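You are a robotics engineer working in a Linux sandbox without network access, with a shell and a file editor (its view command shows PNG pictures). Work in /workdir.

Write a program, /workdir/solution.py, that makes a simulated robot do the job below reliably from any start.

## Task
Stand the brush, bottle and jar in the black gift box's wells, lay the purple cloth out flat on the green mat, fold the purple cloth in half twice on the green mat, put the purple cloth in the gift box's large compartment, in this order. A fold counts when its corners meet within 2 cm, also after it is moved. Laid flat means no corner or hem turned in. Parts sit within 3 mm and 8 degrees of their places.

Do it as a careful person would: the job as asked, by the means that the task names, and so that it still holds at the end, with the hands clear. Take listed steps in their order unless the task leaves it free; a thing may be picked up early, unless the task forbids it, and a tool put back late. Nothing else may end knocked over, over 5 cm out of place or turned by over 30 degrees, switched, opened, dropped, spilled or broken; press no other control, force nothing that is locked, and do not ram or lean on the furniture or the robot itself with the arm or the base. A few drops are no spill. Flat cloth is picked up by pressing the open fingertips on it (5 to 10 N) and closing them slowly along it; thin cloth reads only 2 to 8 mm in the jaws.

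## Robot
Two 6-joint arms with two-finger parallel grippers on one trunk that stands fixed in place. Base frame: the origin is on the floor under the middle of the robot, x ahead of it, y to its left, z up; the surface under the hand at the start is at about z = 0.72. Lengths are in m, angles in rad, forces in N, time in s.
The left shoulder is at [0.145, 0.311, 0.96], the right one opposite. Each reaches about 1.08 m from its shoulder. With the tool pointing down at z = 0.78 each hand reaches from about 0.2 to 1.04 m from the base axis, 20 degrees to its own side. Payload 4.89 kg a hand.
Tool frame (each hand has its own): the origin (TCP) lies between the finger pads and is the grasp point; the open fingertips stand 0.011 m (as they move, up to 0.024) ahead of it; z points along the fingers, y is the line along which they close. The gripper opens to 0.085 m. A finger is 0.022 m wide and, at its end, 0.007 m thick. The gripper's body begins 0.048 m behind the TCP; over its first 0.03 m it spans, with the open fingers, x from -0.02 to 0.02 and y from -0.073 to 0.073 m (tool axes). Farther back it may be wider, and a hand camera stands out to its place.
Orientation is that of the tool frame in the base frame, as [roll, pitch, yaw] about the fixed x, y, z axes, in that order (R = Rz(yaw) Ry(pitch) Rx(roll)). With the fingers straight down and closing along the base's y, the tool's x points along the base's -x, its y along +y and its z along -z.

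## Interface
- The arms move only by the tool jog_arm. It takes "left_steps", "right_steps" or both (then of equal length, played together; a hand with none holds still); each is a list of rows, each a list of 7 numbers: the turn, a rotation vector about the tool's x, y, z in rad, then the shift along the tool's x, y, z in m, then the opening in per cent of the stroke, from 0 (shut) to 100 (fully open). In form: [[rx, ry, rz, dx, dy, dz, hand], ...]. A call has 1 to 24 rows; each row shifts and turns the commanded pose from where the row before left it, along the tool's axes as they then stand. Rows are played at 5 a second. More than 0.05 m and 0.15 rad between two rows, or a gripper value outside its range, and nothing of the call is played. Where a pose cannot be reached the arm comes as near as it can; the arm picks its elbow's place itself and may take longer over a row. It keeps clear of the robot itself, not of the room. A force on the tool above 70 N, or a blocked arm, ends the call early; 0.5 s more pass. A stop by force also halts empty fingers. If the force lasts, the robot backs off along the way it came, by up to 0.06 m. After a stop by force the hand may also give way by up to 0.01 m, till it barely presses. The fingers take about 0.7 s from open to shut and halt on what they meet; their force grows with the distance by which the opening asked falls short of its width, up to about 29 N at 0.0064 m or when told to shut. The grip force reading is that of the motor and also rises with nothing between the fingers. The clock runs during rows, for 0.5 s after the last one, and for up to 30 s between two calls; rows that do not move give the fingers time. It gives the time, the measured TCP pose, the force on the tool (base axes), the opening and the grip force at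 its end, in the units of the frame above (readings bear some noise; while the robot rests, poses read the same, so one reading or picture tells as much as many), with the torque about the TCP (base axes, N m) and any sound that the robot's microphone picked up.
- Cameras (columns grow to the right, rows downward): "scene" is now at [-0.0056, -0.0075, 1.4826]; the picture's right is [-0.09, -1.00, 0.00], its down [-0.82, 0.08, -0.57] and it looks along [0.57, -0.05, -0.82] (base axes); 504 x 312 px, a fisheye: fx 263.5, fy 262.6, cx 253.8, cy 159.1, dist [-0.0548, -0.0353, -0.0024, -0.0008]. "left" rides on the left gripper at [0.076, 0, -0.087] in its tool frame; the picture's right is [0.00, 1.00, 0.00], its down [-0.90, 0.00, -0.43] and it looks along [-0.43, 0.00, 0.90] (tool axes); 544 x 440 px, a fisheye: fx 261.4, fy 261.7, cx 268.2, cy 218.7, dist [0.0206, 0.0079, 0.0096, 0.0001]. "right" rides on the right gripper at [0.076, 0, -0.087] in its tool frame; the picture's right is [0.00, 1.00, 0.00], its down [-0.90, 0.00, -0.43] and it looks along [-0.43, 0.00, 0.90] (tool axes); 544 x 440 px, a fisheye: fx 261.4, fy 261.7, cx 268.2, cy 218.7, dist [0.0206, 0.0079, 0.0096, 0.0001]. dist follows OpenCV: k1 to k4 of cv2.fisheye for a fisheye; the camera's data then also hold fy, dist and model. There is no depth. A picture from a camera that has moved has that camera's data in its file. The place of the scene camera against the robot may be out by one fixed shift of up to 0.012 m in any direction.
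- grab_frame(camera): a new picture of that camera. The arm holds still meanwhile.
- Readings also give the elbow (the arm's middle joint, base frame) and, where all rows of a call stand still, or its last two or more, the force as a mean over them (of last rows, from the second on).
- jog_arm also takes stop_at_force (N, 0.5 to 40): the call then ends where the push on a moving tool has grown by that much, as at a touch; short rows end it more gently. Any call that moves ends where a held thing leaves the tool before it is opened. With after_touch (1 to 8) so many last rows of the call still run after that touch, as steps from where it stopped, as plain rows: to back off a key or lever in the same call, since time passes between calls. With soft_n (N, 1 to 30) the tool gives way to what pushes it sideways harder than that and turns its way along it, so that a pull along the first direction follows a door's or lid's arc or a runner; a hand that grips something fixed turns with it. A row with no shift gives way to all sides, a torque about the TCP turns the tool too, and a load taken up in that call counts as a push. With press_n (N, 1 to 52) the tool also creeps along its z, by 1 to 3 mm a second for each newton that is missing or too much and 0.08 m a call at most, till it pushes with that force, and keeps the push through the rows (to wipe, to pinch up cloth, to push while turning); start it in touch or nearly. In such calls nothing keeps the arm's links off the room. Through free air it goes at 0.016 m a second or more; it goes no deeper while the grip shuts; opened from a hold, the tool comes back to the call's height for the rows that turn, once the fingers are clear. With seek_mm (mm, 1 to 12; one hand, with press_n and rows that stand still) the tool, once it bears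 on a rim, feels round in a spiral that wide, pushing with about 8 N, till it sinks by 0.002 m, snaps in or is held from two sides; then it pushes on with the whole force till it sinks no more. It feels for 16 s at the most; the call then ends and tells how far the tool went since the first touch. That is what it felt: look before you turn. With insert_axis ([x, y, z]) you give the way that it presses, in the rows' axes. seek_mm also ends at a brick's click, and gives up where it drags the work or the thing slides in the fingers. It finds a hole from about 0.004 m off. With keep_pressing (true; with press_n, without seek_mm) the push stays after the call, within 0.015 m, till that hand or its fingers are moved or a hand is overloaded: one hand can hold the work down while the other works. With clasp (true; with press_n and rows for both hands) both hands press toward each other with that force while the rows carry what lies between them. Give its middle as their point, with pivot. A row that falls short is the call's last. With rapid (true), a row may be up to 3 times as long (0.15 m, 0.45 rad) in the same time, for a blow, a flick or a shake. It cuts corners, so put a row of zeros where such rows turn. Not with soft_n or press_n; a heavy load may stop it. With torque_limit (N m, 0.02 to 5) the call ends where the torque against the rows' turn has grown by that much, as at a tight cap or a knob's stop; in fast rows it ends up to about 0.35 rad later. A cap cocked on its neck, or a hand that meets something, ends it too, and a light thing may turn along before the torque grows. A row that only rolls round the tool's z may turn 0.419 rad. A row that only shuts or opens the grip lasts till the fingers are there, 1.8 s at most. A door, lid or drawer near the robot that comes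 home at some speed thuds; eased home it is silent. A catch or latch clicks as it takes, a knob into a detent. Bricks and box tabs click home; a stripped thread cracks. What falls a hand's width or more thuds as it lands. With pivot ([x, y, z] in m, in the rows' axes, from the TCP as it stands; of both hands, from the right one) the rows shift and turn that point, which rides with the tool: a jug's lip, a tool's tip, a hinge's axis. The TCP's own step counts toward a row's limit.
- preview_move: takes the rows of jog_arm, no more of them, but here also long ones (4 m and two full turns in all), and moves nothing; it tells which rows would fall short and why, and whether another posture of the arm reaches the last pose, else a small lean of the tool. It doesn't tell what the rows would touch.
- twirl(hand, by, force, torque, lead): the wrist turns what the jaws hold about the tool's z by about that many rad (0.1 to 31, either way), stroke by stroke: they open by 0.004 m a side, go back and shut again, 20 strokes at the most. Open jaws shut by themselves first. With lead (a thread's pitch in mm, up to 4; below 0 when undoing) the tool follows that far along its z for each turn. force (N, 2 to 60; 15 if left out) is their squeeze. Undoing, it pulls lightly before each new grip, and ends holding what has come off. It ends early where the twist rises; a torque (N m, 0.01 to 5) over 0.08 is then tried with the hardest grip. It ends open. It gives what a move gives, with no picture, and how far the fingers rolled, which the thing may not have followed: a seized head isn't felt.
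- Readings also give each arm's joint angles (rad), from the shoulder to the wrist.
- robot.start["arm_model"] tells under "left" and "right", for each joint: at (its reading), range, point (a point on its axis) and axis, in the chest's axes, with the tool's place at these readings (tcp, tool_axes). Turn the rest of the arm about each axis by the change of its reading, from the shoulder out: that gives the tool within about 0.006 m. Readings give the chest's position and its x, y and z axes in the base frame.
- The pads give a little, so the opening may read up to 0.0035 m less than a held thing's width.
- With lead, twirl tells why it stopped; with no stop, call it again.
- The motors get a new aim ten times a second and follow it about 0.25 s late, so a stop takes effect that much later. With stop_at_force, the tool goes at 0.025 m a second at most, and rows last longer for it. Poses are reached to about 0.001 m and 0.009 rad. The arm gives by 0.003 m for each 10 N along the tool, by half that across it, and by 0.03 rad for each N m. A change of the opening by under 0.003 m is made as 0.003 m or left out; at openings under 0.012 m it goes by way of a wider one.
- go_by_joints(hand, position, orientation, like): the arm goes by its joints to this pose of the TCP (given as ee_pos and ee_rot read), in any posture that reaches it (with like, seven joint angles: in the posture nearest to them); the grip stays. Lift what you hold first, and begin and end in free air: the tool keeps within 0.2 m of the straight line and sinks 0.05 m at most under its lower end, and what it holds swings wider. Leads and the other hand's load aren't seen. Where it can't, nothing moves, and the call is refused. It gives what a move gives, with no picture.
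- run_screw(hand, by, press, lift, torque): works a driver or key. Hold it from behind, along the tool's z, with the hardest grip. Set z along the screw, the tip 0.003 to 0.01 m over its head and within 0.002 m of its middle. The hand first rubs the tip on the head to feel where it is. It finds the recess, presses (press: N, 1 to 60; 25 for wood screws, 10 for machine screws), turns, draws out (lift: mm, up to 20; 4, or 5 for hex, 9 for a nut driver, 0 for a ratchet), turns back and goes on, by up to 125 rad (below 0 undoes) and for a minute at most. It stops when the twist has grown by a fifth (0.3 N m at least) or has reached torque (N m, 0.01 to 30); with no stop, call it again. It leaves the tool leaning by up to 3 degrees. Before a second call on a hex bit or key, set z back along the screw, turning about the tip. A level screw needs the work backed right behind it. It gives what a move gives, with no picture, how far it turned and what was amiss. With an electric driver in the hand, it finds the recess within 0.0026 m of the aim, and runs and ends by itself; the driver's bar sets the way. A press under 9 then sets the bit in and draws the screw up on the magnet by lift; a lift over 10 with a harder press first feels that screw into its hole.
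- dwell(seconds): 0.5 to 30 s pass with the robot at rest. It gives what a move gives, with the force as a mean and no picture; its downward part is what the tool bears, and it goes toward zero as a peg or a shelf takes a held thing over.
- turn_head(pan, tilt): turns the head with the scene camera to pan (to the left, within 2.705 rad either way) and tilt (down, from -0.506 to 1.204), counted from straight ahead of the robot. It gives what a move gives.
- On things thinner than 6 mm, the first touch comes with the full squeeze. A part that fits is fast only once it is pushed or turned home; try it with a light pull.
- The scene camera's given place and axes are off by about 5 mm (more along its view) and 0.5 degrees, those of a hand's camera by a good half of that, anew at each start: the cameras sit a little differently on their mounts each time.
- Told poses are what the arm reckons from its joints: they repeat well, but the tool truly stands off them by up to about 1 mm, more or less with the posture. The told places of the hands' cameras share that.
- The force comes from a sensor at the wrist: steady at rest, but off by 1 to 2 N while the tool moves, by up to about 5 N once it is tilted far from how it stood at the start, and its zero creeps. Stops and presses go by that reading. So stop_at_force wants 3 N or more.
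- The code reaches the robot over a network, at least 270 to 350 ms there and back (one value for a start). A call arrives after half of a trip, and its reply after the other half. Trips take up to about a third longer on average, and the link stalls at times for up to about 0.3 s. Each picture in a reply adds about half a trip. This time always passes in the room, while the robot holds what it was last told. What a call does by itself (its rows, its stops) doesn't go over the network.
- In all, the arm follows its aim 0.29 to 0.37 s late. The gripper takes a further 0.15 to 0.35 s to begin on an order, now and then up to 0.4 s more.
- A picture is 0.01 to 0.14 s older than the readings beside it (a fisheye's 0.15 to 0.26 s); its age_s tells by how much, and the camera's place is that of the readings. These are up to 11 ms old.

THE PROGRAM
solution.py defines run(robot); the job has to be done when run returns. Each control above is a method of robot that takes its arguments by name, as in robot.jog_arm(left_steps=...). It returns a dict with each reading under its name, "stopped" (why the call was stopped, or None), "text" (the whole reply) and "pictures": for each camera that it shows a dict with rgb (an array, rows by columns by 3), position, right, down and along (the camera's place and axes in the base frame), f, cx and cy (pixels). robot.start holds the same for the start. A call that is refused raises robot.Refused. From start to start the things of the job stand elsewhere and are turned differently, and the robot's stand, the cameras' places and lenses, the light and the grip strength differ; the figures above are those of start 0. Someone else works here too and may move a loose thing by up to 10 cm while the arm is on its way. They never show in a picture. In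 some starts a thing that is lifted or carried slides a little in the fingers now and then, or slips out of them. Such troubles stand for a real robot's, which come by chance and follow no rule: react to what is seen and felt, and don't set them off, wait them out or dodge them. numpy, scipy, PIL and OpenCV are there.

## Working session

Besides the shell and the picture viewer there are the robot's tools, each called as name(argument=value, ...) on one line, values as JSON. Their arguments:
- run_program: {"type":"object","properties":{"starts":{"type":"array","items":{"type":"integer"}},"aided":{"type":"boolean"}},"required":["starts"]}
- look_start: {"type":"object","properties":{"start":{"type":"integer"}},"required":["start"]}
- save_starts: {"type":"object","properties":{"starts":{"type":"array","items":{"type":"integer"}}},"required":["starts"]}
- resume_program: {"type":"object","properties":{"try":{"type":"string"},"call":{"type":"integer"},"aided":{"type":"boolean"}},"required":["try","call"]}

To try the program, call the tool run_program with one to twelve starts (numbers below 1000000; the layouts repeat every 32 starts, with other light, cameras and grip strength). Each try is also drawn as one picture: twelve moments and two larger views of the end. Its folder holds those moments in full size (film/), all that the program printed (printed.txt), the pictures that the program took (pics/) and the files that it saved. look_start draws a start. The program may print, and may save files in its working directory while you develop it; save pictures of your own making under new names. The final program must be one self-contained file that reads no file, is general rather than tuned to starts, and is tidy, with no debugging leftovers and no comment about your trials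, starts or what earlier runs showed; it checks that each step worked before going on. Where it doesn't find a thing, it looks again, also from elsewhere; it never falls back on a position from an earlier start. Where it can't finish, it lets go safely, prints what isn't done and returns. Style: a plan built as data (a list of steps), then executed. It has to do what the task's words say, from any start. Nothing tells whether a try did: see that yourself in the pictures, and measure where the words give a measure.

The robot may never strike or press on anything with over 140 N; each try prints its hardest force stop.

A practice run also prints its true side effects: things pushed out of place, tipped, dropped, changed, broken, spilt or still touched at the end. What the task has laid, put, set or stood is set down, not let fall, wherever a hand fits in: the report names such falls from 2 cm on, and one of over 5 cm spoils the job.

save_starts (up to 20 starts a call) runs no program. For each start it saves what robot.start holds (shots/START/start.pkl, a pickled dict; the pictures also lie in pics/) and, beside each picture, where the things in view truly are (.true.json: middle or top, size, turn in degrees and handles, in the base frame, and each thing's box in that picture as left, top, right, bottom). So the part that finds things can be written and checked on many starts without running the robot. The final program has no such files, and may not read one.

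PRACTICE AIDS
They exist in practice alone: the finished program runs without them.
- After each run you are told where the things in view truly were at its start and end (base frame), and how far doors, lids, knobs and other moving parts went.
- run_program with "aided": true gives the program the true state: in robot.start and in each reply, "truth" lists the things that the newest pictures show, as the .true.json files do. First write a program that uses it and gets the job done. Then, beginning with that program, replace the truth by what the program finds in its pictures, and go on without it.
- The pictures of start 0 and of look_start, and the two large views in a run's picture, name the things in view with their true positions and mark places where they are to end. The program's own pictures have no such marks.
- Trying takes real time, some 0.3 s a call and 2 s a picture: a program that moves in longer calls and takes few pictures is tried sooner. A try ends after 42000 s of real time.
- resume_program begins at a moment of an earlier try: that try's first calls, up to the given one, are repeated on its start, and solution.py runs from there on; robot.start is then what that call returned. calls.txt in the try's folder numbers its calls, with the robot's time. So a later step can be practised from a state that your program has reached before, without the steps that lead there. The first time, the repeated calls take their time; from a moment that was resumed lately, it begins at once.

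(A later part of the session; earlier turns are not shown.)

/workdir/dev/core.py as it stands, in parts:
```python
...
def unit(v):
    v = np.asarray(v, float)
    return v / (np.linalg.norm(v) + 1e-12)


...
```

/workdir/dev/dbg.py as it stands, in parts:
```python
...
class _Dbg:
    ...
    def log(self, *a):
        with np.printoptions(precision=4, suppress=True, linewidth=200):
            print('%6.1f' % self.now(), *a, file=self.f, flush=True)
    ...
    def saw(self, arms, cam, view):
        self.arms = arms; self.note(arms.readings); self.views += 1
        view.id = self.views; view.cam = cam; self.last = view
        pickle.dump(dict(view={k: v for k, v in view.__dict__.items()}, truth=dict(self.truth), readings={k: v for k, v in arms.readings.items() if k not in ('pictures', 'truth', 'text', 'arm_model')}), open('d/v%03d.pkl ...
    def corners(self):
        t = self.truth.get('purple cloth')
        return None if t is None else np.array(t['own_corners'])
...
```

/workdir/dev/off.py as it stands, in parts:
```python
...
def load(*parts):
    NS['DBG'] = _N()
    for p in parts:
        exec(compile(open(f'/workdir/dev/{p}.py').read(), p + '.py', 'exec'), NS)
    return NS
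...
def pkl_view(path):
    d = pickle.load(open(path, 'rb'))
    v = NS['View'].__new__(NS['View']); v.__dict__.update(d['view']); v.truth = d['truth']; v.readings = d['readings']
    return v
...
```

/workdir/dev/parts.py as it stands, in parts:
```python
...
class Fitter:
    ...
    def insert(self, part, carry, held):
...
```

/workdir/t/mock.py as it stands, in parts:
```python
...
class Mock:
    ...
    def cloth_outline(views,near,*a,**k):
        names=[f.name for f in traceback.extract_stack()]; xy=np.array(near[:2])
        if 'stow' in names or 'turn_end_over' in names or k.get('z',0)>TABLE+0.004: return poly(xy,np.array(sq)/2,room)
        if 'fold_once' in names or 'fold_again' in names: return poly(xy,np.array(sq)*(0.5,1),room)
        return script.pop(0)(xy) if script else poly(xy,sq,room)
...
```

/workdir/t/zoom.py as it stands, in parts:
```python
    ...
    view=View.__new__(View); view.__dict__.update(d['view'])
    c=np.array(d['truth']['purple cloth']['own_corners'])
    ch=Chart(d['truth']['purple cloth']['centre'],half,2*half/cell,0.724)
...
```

```bash
cd /workdir; cat runs/011_start18/log.txt | cut -c1-200 | head -70; tail -n 3 runs/011_start*/log.txt | cut -c1-160
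```

```text
   8.8 mat [0.432 0.006] out [1. 0.] box 0.7083318829536438 [ 0.512 -0.344  0.728]
  43.7 mount left [ 2.6563 -1.5144  2.6401 -4.3192  1.4054  0.0332]
  85.0 mount right [ 1.9301  2.7838 -0.7343 -1.718   3.0881  1.1194]
 102.3 spot brush 0.94 [ 0. -0. -4.] 7 7
 102.3 spot bottle 0.65 [ 1.  -1.1 -0.8] 0 0
 102.3 spot jar 0.92 [-0.4 -0.2 -3.3] 0 0
 116.6 measure brush 0.96 [ 0.9  0.1 -0.8] 8 7
 116.6 carry brush True 0.04 right [ 0.3707 -0.2     0.7622  1.2926 -0.038  -0.1332] [ 0.515  -0.4448  0.7692 -0.3142 -0.      0.    ] 0.054000000000000006
 130.4 box 0.73 [-0.9  0.1  0.8] -1.3 tilt 0.5
 134.6 still there 0.97 [0.1344 1.9256]
 142.6 gripped 0.034 31.3 [-0.0334  0.8325 -0.0309]
 143.9   inhand lifted v 28 true [ 0.6  0.8 -1. ] 7 seen [-0.3 -0.3 -1.2] 0.98 open 0.034
 148.8   inhand over v 30 true [ 1.2  1.1 -0.7] 2 seen [ 0.2  0.1 -1.9] 0.99 open 0.034
 148.8 box check 0.6857142857142857 [ 1.447  -0.9517  0.0031]
 163.7 box 0.77 [ 1.4 -1.   1.2] -0.7 tilt 0.2
 174.2 lowered [0.3166 0.0223 2.6914] [0.6, 0.5, 1.3]
 190.1 seated? brush 0.59 0.97 [ 3.1594  2.1525 -7.0931] 4.6
 190.1   TRUE seat brush [95.4 33.6  8. ] tilt 0 box [0.522, -0.355, 0.743] -106.0
 190.1 TROUBLE the brush does not sit in its well
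 204.5 measure brush 0.96 [ 1.2 -0.4  0.8] 1 0
 204.5 carry brush True 0.01 right [ 0.5293 -0.4564  0.7739 -0.2938 -0.0024  0.0007] [ 0.5266 -0.4515  0.7773 -0.2751  0.0738 -0.0378] 0.054000000000000006
 217.0 box 0.71 [ 0.9 -0.7  0.9] -0.5 tilt 0.3
 222.1 still there 0.97 [ 2.8084 -0.8725]
 230.1 gripped 0.034 31.8 [ 0.9123 -0.4315 -0.0497]
 231.4   inhand lifted v 43 true [-0.3  1.1  0.3] 0 seen [-0.3  1.2 -1.7] 0.94 open 0.034
 234.0   inhand over v 45 true [0.5 0.6 0.6] 1 seen [-0.4  0.8  0.5] 0.99 open 0.034
 234.0 box check 0.6990291262135923 [ 0.3015  0.0981 -0.0003]
 240.8 lowered [ 0.236  -0.1721  3.7772] [0.4, -0.1, 1.0]
 256.4 seated? brush 0.57 0.97 [ 3.0479 -0.2384 -5.1092] 2.4
 256.4   TRUE seat brush [94.5 33.3  8. ] tilt 0 box [0.522, -0.355, 0.743] -106.0
 256.4 TROUBLE the brush does not sit in its well
 270.9 measure brush 0.96 [ 0.7 -1.   1.2] 1 0
 270.9 carry brush True 0.01 right [ 0.5285 -0.4559  0.7744 -0.2921  0.0089 -0.0027] [ 0.5292 -0.4521  0.7749 -0.2722  0.0327 -0.0323] 0.054000000000000006
 283.5 box 0.73 [ 0.9 -0.7  0.9] -0.5 tilt 0.5
 288.6 still there 0.97 [ 1.4218 -0.7044]
 297.2 gripped 0.034 31.5 [-0.1161  0.3577 -0.44  ]
 298.5   inhand lifted v 55 true [0.9 0.7 2. ] 0 seen [0.8 0.7 0.3] 0.98 open 0.034
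 301.1   inhand over v 57 true [0.6 0.9 1.4] 0 seen [-0.3  0.6  1.1] 0.99 open 0.034
 301.1 box check 0.6699029126213593 [-0.093  -0.0177 -0.0146]
 308.0 lowered [ 0.1157 -0.6067  4.2497] [0.5, 0.0, 1.2]
 323.7 seated? brush 0.58 0.97 [ 3.2897  0.487  -4.2644] 3.1
 323.7   TRUE seat brush [95.4 33.6  8. ] tilt 0 box [0.522, -0.355, 0.743] -106.0
 323.7 TROUBLE the brush does not sit in its well
 339.1 measure bottle 0.77 [ 0.8 -0.6 -0.6] 0 0
 339.1 carry bottle True 0.01 left [ 0.3118 -0.3786  0.7802 -1.0472  0.      0.    ] [ 0.4436 -0.4068  0.7861 -0.9133  0.038  -0.022 ] 0.052000000000000005
 362.3 measure bottle 0.72 [ 0.6 -0.  -0.1] 0 0
 376.8 box 0.68 [ 1.2 -0.1  0.4] -0.5 tilt 0.3
 381.4 SHORT {'left': (array([ 0.454, -0.367,  0.863,  0.551,  0.092, -0.226]), array([0.5 , 0.42, 1.18, 0.  , 0.  , 0.  ]))} t: 381.4
left_ee_pos: [0.4541, -0.3667, 0.8629]
left_ee_rot: [-2.901, -0.04, -2.595]
left_force: [0.4, -0.7, -0.5]
left_moment: [0.1, 0.0, 0.0]
left_opening: 0.0851
left_grasp_force: 0.0
left_joint an
 381.4 TROUBLE an arm was held up on its way
 403.5 measure bottle 0.78 [ 0.8 -0.6 -0.6] 0 0
 403.5 carry bottle True 0.01 right [ 0.3118 -0.3785  0.7803 -0.2618  0.      0.    ] [ 0.4448 -0.4093  0.7855 -0.4094 -0.001   0.0063] 0.052000000000000005
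 417.9 box 0.73 [ 1.  -0.9  1.1] -0.5 tilt 0.3
 423.9 still there 0.74 [0.3172 0.0905]
 427.9 SHORT {'right': (array([ 0.312, -0.379,  0.815, -0.257,  0.001,  0.007]), array([ 0.312, -0.379,  0.78 , -0.262,  0.   ,  0.   ]))} t: 427.9
left_ee_pos: [0.5032, 0.4204, 1.1785]
left_ee_rot: [-3.138, -0.005, -3.14]
left_force: [-0.3, -1.0, -0.5]
left_moment: [0.14, -0.04, 0.01]
left_opening: 0.0851
left_grasp_force: 0.0
left_join
 429.1 SHORT {'right': (array([ 0.312, -0.379,  0.815, -0.257,  0.001,  0.007]), array([ 0.312, -0.379,  0.78 , -0.262,  0.   ,  0.   ]))} t: 429.1
left_ee_pos: [0.5032, 0.4204, 1.1785]
==> runs/011_start10/log.txt <==
 797.3   TRUE seat jar [120.  -59.2   8. ] tilt 0 box [0.69, 0.175, 0.743] -88.0
 797.3 TROUBLE the jar does not sit in its well
 805.1 real 1960.8730080127716

==> runs/011_start11/log.txt <==
 595.6 seated? jar 0.55 0.92 [2.3129 0.5173 3.3558] 0.0
 595.6   TRUE seat jar [119.6 -59.7   8. ] tilt 0 box [0.757, 0.157, 0.743] -110.0
 600.9 real 1378.2126426696777

==> runs/011_start16/log.txt <==
 553.1   TRUE seat jar [118.7 -61.1   8. ] tilt 0 box [0.722, -0.01, 0.743] 82.0
 553.1 TROUBLE the jar does not sit in its well
 561.2 real 1322.5952780246735

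==> runs/011_start18/log.txt <==
 608.0 seated? jar 0.59 0.94 [ 2.0614  0.7019 -0.0982] 0.0
 608.0   TRUE seat jar [118.3 -60.7   8. ] tilt 0 box [0.522, -0.355, 0.743] -106.0
 612.5 real 1417.251577615738

==> runs/011_start22/log.txt <==
 721.5 still there 0.2 [-1.2704 -0.349 ]
 721.5 TROUBLE the jar has been moved
 729.2 real 1728.4529385566711

==> runs/011_start23/log.txt <==
 795.8   TRUE seat jar [120.4 -58.8   8. ] tilt 0 box [0.727, -0.041, 0.743] 82.0
 795.8 TROUBLE the jar does not sit in its well
 804.0 real 2075.201767683029

==> runs/011_start28/log.txt <==
 528.8   TRUE seat jar [120.  -61.1   8. ] tilt 0 box [0.741, 0.105, 0.743] 91.0
 528.8 TROUBLE the jar does not sit in its well
 536.7 real 1294.5148210525513

==> runs/011_start3/log.txt <==
 797.8 seated? jar 0.49 0.64 [ 2.879  -0.1999 -3.8471] 0.0
 797.8   TRUE seat jar [120.5 -58.9   8. ] tilt 0 box [0.723, 0.075, 0.743] 96.0
 802.8 real 2073.2290947437286
```

```bash
cd /workdir; for s in 0 4 6 8 9 13 16 19 20 21 25 31; do f=runs/016_start$s/log.txt; echo "== $s $(grep -m1 -o "'fold1': ([^)]*)" $f)"; grep -A1 -E ' (ironed|fold1|fold2) v' $f | grep -v '^--' | sed -E 's/\[\[.*//' | paste - - | sed -E 's/ +/ /g' | cut -c1-150; grep -m1 FOLDED1 $f | cut -c1-100; done
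```

```text
== 0 'fold1': (0.02, 0.05, 7, 0.0)
 365.7 fold1 v 38 open 0.5 top 19 sides [ 11 293 12 290] 	 365.7 seen 0.51 [300 143 288 143] gaps [11 10 3 1]
 413.2 fold2 v 44 open 0.28 top 40 sides [19 32 28 20] 	 413.2 seen 0.27 [132 158 148 168] gaps [ 4 13 2 2]
 365.7 FOLDED1 [(11, [-9, 7, 0]), (12, [-2, 10, 6])]
== 4 'fold1': (0.03, 0.06, 7, 0.45)
 409.2 ironed v 35 open 0.97 top 9 sides [290 291 291 294] 	 409.2 seen 1.01 [295 290 284 284] gaps [7 2 2 2]
 460.2 fold1 v 42 open 0.5 top 19 sides [292 8 295 9] 	 460.2 seen 0.5 [289 147 297 132] gaps [0 1 4 9]
 505.4 fold2 v 48 open 0.26 top 36 sides [22 18 36 36] 	 505.4 seen 0.26 [136 145 160 147] gaps [ 1 2 9 15]
 460.2 FOLDED1 [(9, [-7, 4, 4]), (8, [-4, 7, 0])]
== 6 'fold1': (0.02, 0.05, 10, 0.45)
== 8 'fold1': (0.035, 0.05, 6, 0.0)
 354.0 fold1 v 38 open 0.5 top 27 sides [ 13 292 30 291] 	 354.0 seen 0.51 [143 296 141 295] gaps [ 4 2 9 13]
 393.0 fold2 v 44 open 0.28 top 40 sides [15 19 26 26] 	 393.0 seen 0.27 [150 156 145 147] gaps [ 1 11 4 1]
 354.0 FOLDED1 [(13, [-3, -13, 3]), (30, [-28, -12, -3])]
== 9 'fold1': (0.03, 0.06, 7, 0.45)
== 13 'fold1': (0.02, 0.05, 10, 0.45)
 518.5 ironed v 42 open 0.99 top 8 sides [293 291 286 293] 	 518.5 seen 1.01 [282 290 292 291] gaps [ 1 3 10 3]
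 569.5 fold1 v 49 open 0.51 top 15 sides [296 3 289 13] 	 569.5 seen 0.51 [144 297 144 294] gaps [1 6 8 1]
 612.3 fold2 v 55 open 0.27 top 24 sides [ 2 20 20 33] 	 612.3 seen 0.27 [144 159 147 152] gaps [ 3 3 12 7]
 569.5 FOLDED1 [(13, [5, 8, -9]), (3, [0, 1, -3])]
== 16 'fold1': (0.035, 0.05, 6, 0.0)
== 19 'fold1': (0.02, 0.05, 7, 0.0)
 690.0 ironed v 44 open 0.98 top 8 sides [291 293 286 286] 	 690.0 seen 1.02 [290 287 292 295] gaps [5 4 8 4]
== 20 'fold1': (0.02, 0.05, 10, 0.45)
== 21 'fold1': (0.035, 0.05, 6, 0.0)
 445.6 fold1 v 45 open 0.5 top 19 sides [ 8 292 16 288] 	 445.6 seen 0.49 [283 139 293 143] gaps [ 1 1 6 13]
 490.0 fold2 v 51 open 0.28 top 27 sides [21 14 18 38] 	 490.0 seen 0.28 [149 144 162 159] gaps [21 2 7 13]
 445.6 FOLDED1 [(8, [-6, 5, 0]), (16, [14, 1, 7])]
== 25 'fold1': (0.02, 0.05, 7, 0.0)
== 31 'fold1': (0.03, 0.06, 7, 0.45)
 463.4 ironed v 36 open 0.99 top 12 sides [290 292 294 293] 	 463.4 seen 1.02 [292 285 290 292] gaps [2 0 4 3]
 515.0 fold1 v 43 open 0.52 top 24 sides [ 33 288 20 291] 	 515.0 seen 0.53 [291 153 301 148] gaps [ 7 9 17 13]
 558.9 fold2 v 49 open 0.28 top 26 sides [28 30 31 16] 	 558.9 seen 0.28 [149 150 162 150] gaps [ 6 3 4 10]
 515.0 FOLDED1 [(33, [25, 22, -1]), (20, [6, 19, 1])]
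```

```bash
cd /workdir; cat > t/shear.py <<'E'
import re,glob,sys,ast,numpy as np
for pre in sys.argv[1:]:
  for f in sorted(glob.glob(f'runs/{pre}_*/log.txt')):
    L=open(f).read().split('\n')
    for i,l in enumerate(L):
        m=re.search(r' (rough|ironed|flat) v \d+ open ([\d.]+) top (\d+) sides (\[[^\]]*\]) (\[\[.*\]\])',l)
        if m:
            c=np.array(ast.literal_eval(m[5]),float); d=np.linalg.norm(c[0]-c[2]),np.linalg.norm(c[1]-c[3])
            print(f.split('/')[1],l[:7],m[1],m[2],m[3],m[4],'diag',np.round(d),'shear',round((d[0]-d[1])/1.414),'z',c[:,2],L[i+1][12:].strip())
        if 'FOLDED1' in l or 'hanging1' in l or 'pinched1' in l: print('          ',l[:150])
E
python t/shear.py 016 | cut -c1-190
```

```text
016_start0  309.8  rough 0.97 12 [284 286 284 288] diag [413. 395.] shear 13 z [3. 1. 1. 5.] seen 1.01 [291 287 288 291] gaps [ 7  7  3 15]
            339.9      pinched1 v 34 [0.0025, 0.0025] [[-126, 149, -12], [120, 139, -13], [130, -150, -13], [-124, -143, -11]]
            342.8      hanging1 v 35 [0.0025, 0.0025] [[-6, 146, -131], [-2, 133, -124], [16, -151, -133], [5, -141, -127]]
            365.7 FOLDED1 [(11, [-9, 7, 0]), (12, [-2, 10, 6])]
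            389.4 FOLDED1 [(10, [6, 8, 1]), (23, [23, 0, 4])]
016_start13  355.9  rough 0.97 13 [281 275 284 282] diag [407. 386.] shear 15 z [3. 1. 7. 8.] seen 1.0 [287 292 289 288] gaps [ 6  8  7 20]
016_start13  468.6  rough 0.95 20 [280 279 281 270] diag [395. 390.] shear 3 z [3. 4. 1. 8.] seen 0.99 [287 289 287 289] gaps [18  9  9 10]
016_start13  518.5  ironed 0.99 8 [293 291 286 293] diag [414. 408.] shear 5 z [3. 5. 1. 8.] seen 1.01 [282 290 292 291] gaps [ 1  3 10  3]
            544.7      pinched1 v 45 [0.0023, 0.0023] [[129, 153, -9], [131, -140, -7], [-126, -148, -11], [-130, 142, -4]]
            547.3      hanging1 v 46 [0.0023, 0.0023] [[2, 151, -133], [5, -142, -133], [0, -145, -131], [-10, 142, -133]]
            569.5 FOLDED1 [(13, [5, 8, -9]), (3, [0, 1, -3])]
            589.4 FOLDED1 [(22, [19, -7, -9]), (3, [1, 1, -3])]
016_start19  300.2  rough 0.94 18 [250 287 276 267] diag [380. 383.] shear -2 z [1. 4. 1. 2.] seen 0.96 [268 280 293 295] gaps [ 7 12 21  9]
016_start19  412.2  rough 0.91 19 [226 283 262 232] diag [327. 376.] shear -34 z [3. 3. 5. 2.] seen 0.95 [277 272 286 303] gaps [12 32 24 14]
016_start19  524.5  rough 0.94 22 [244 286 270 230] diag [345. 379.] shear -24 z [1. 4. 5. 3.] seen 0.96 [275 274 292 300] gaps [ 9 25 24 12]
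016_start19  645.6  rough 0.97 12 [286 288 267 281] diag [411. 382.] shear 21 z [1. 5. 3. 2.] seen 0.99 [290 281 285 298] gaps [ 7  6 20 12]
016_start19  690.0  ironed 0.98 8 [291 293 286 286] diag [412. 406.] shear 4 z [1. 5. 5. 4.] seen 1.02 [290 287 292 295] gaps [5 4 8 4]
016_start20  373.8  rough 0.96 11 [285 283 284 279] diag [415. 385.] shear 22 z [1. 1. 1. 1.] seen 0.99 [288 288 292 282] gaps [ 7 11  1 18]
016_start20  429.6  rough 0.92 21 [290 263 264 264] diag [403. 361.] shear 30 z [1. 1. 6. 1.] seen 0.95 [299 290 273 273] gaps [10 12 21 28]
016_start20  537.2  rough 0.95 18 [275 264 270 267] diag [397. 364.] shear 23 z [ 3. 18.  3.  2.] seen 0.98 [296 290 281 284] gaps [14 14 16 23]
016_start21  389.0  rough 0.96 11 [283 285 280 289] diag [400. 404.] shear -4 z [1. 4. 3. 6.] seen 1.0 [290 284 291 288] gaps [ 3 11  8  9]
            421.4      pinched1 v 41 [0.0021, 0.0097] [[-119, -148, -13], [122, -151, -10], [128, 139, -11], [-112, 141, -8]]
            424.0      hanging1 v 42 [0.0021, 0.0097] [[-5, -142, -120], [6, -144, -128], [1, 140, -129], [-2, 144, -111]]
            445.6 FOLDED1 [(8, [-6, 5, 0]), (16, [14, 1, 7])]
            466.4 FOLDED1 [(14, [13, 5, -1]), (16, [-7, -13, 7])]
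016_start31  406.4  rough 0.95 14 [283 282 282 282] diag [399. 401.] shear -1 z [9. 2. 1. 2.] seen 0.99 [290 287 283 289] gaps [7 9 6 8]
016_start31  463.4  ironed 0.99 12 [290 292 294 293] diag [417. 409.] shear 6 z [7. 4. 1. 4.] seen 1.02 [292 285 290 292] gaps [2 0 4 3]
            490.0      pinched1 v 39 [0.0027, 0.0027] [[113, 142, -7], [-119, 129, -11], [-111, -162, -13], [112, -152, -10]]
            492.8      hanging1 v 40 [0.0027, 0.0027] [[19, 138, -112], [-29, 116, -114], [-24, -168, -102], [-1, -144, -117]]
            515.0 FOLDED1 [(33, [25, 22, -1]), (20, [6, 19, 1])]
            533.2 FOLDED1 [(35, [24, -26, -1]), (14, [9, -11, 0])]
016_start4  356.8  rough 0.97 9 [288 289 293 290] diag [415. 405.] shear 7 z [7. 1. 1. 6.] seen 1.0 [297 291 279 285] gaps [7 5 3 2]
016_start4  409.2  ironed 0.97 9 [290 291 291 294] diag [419. 405.] shear 10 z [6. 1. 1. 9.] seen 1.01 [295 290 284 284] gaps [7 2 2 2]
            435.9      pinched1 v 38 [0.0027, 0.0023] [[-116, 147, -8], [-112, -148, -13], [114, -154, -13], [114, 139, -7]]
            438.5      hanging1 v 39 [0.0027, 0.0023] [[-18, 146, -117], [-25, -140, -113], [2, -151, -118], [9, 139, -117]]
            460.2 FOLDED1 [(9, [-7, 4, 4]), (8, [-4, 7, 0])]
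            481.7 FOLDED1 [(9, [3, 7, 4]), (9, [8, 3, 0])]
016_start8  296.8  rough 0.96 14 [279 281 259 288] diag [386. 397.] shear -8 z [ 1. 10.  1.  1.] seen 0.99 [281 290 295 284] gaps [ 4  8  7 15]
            330.0      pinched1 v 34 [0.0029, 0.002] [[-120, -145, -13], [125, -134, -4], [112, 153, -13], [-112, 148, -13]]
            332.6      hanging1 v 35 [0.0029, 0.002] [[1, -146, -127], [14, -130, -127], [-8, 151, -105], [-48, 131, -106]]
            354.0 FOLDED1 [(13, [-3, -13, 3]), (30, [-28, -12, -3])]
            370.1 FOLDED1 [(7, [-5, 4, 2]), (31, [-17, 26, -4])]
```

```bash
cd /workdir; cat > t/reach.py <<'E'
import re,glob,sys,ast,numpy as np
sys.path.insert(0,'dev'); import off
N=off.load('core','things','sheet'); globals().update(N)
for pre in sys.argv[1:]:
  for f in sorted(glob.glob(f'runs/{pre}_*/log.txt')):
    for l in open(f):
        m=re.search(r' (rough|ironed|flat) v (\d+) open ([\d.]+) top (\d+)',l)
        if m:
            v=off.pkl_view(f.replace('log.txt','d/v%03d.pkl'%int(m[2]))); c=np.array(v.truth['purple cloth']['own_corners'])
            o=cloth_outline([v],c.mean(0)[:2]); order=[np.linalg.norm(c[:,:2]-k,axis=1).argmin() for k in o.corners]; c=c[order]
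            mid=o.corners.mean(0); seen=np.array([((o.points-mid)@unit(k-mid)).max() for k in o.corners]); true=np.array([(t[:2]-mid)@unit(k-mid) for t,k in zip(c,o.corners)])
            fit=np.linalg.norm(o.corners-mid,axis=1)
            print(f.split('/')[1][4:],m[1],m[3],m[4],'share %.3f'%o.share,'seen',(seen*1000).round(),'true',(true*1000).round(),'fit',(fit*1000).round(),'z',((c[:,2]-.72)*1000).round())
E
python t/reach.py 013 016 | cut -c1-190
```

```text
start13 rough 0.91 24 share 0.940 seen [162. 199. 195. 179.] true [125. 203. 200. 157.] fit [192. 210. 197. 197.] z [6. 5. 3. 1.]
start13 rough 0.92 22 share 0.950 seen [196. 158. 179. 187.] true [201. 122. 172. 191.] fit [210. 192. 202. 202.] z [1. 3. 1. 3.]
start13 rough 0.96 14 share 0.998 seen [183. 194. 196. 196.] true [171. 199. 202. 201.] fit [200. 206. 206. 207.] z [1. 4. 4. 1.]
start25 rough 0.9 17 share 0.922 seen [174. 197. 186. 184.] true [150. 202. 193. 181.] fit [199. 211. 198. 181.] z [1. 1. 1. 5.]
start25 rough 0.94 15 share 0.978 seen [196. 174. 195. 197.] true [200. 155. 202. 204.] fit [202. 199. 207. 202.] z [1. 1. 1. 2.]
start25 rough 0.97 11 share 1.002 seen [196. 202. 193. 198.] true [201. 206. 190. 203.] fit [206. 203. 202. 206.] z [ 1.  1. 10.  2.]
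start31 rough 0.91 15 share 0.946 seen [170. 196. 193. 202.] true [160. 201. 199. 202.] fit [193. 201. 197. 203.] z [1. 1. 1. 9.]
start31 rough 0.9 15 share 0.930 seen [174. 196. 162. 199.] true [161. 202. 128. 203.] fit [194. 209. 179. 217.] z [1. 1. 3. 3.]
start8 rough 0.98 13 share 0.998 seen [199. 190. 201. 194.] true [202. 193. 206. 200.] fit [206. 199. 208. 203.] z [8. 5. 4. 1.]
start0 rough 0.97 12 share 1.006 seen [200. 197. 202. 189.] true [205. 201. 208. 194.] fit [207. 204. 204. 204.] z [3. 5. 1. 1.]
start13 rough 0.97 13 share 0.996 seen [199. 195. 200. 183.] true [205. 198. 203. 187.] fit [205. 203. 206. 203.] z [3. 8. 7. 1.]
start13 rough 0.95 20 share 0.987 seen [188. 192. 197. 191.] true [193. 195. 202. 195.] fit [206. 202. 205. 202.] z [3. 8. 1. 4.]
start13 ironed 0.99 8 share 1.011 seen [205. 200. 200. 201.] true [211. 204. 203. 204.] fit [205. 200. 209. 204.] z [3. 8. 1. 5.]
start19 rough 0.94 18 share 0.958 seen [199. 191. 183. 182.] true [203. 195. 178. 187.] fit [208. 199. 196. 201.] z [1. 4. 1. 2.]
start19 rough 0.91 19 share 0.953 seen [193. 167. 173. 196.] true [196. 130. 180. 197.] fit [204. 196. 195. 210.] z [3. 3. 2. 5.]
start19 rough 0.94 22 share 0.960 seen [193. 173. 177. 198.] true [197. 145. 182. 200.] fit [203. 195. 198. 210.] z [4. 1. 3. 5.]
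start19 rough 0.97 12 share 0.993 seen [196. 201. 176. 201.] true [200. 209. 182. 202.] fit [202. 207. 195. 211.] z [5. 1. 2. 3.]
start19 ironed 0.98 8 share 1.021 seen [202. 200. 196. 204.] true [205. 208. 201. 204.] fit [206. 205. 204. 208.] z [5. 1. 4. 5.]
start20 rough 0.96 11 share 0.989 seen [197. 190. 206. 183.] true [203. 194. 212. 191.] fit [204. 201. 207. 201.] z [1. 1. 1. 1.]
start20 rough 0.92 21 share 0.952 seen [191. 194. 160. 198.] true [194. 199. 167. 203.] fit [202. 205. 186. 208.] z [1. 6. 1. 1.]
start20 rough 0.95 18 share 0.981 seen [196. 189. 192. 172.] true [200. 185. 197. 179.] fit [209. 203. 207. 195.] z [ 3. 18.  3.  2.]
start21 rough 0.96 11 share 0.996 seen [202. 194. 196. 195.] true [206. 198. 198. 201.] fit [205. 202. 204. 204.] z [4. 3. 6. 1.]
start31 rough 0.95 14 share 0.989 seen [196. 196. 194. 196.] true [199. 197. 201. 201.] fit [203. 206. 199. 204.] z [2. 9. 2. 1.]
start31 ironed 0.99 12 share 1.018 seen [203. 205. 198. 204.] true [205. 208. 204. 209.] fit [205. 206. 202. 207.] z [4. 7. 4. 1.]
start4 rough 0.97 9 share 1.000 seen [200. 202. 195. 203.] true [203. 207. 203. 207.] fit [204. 204. 197. 208.] z [6. 7. 1. 1.]
start4 ironed 0.97 9 share 1.006 seen [204. 200. 207. 194.] true [209. 202. 211. 203.] fit [210. 202. 207. 196.] z [1. 9. 6. 1.]
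start8 rough 0.96 14 share 0.986 seen [195. 197. 197. 193.] true [199. 203. 198. 183.] fit [196. 205. 204. 207.] z [ 1.  1. 10.  1.]
```

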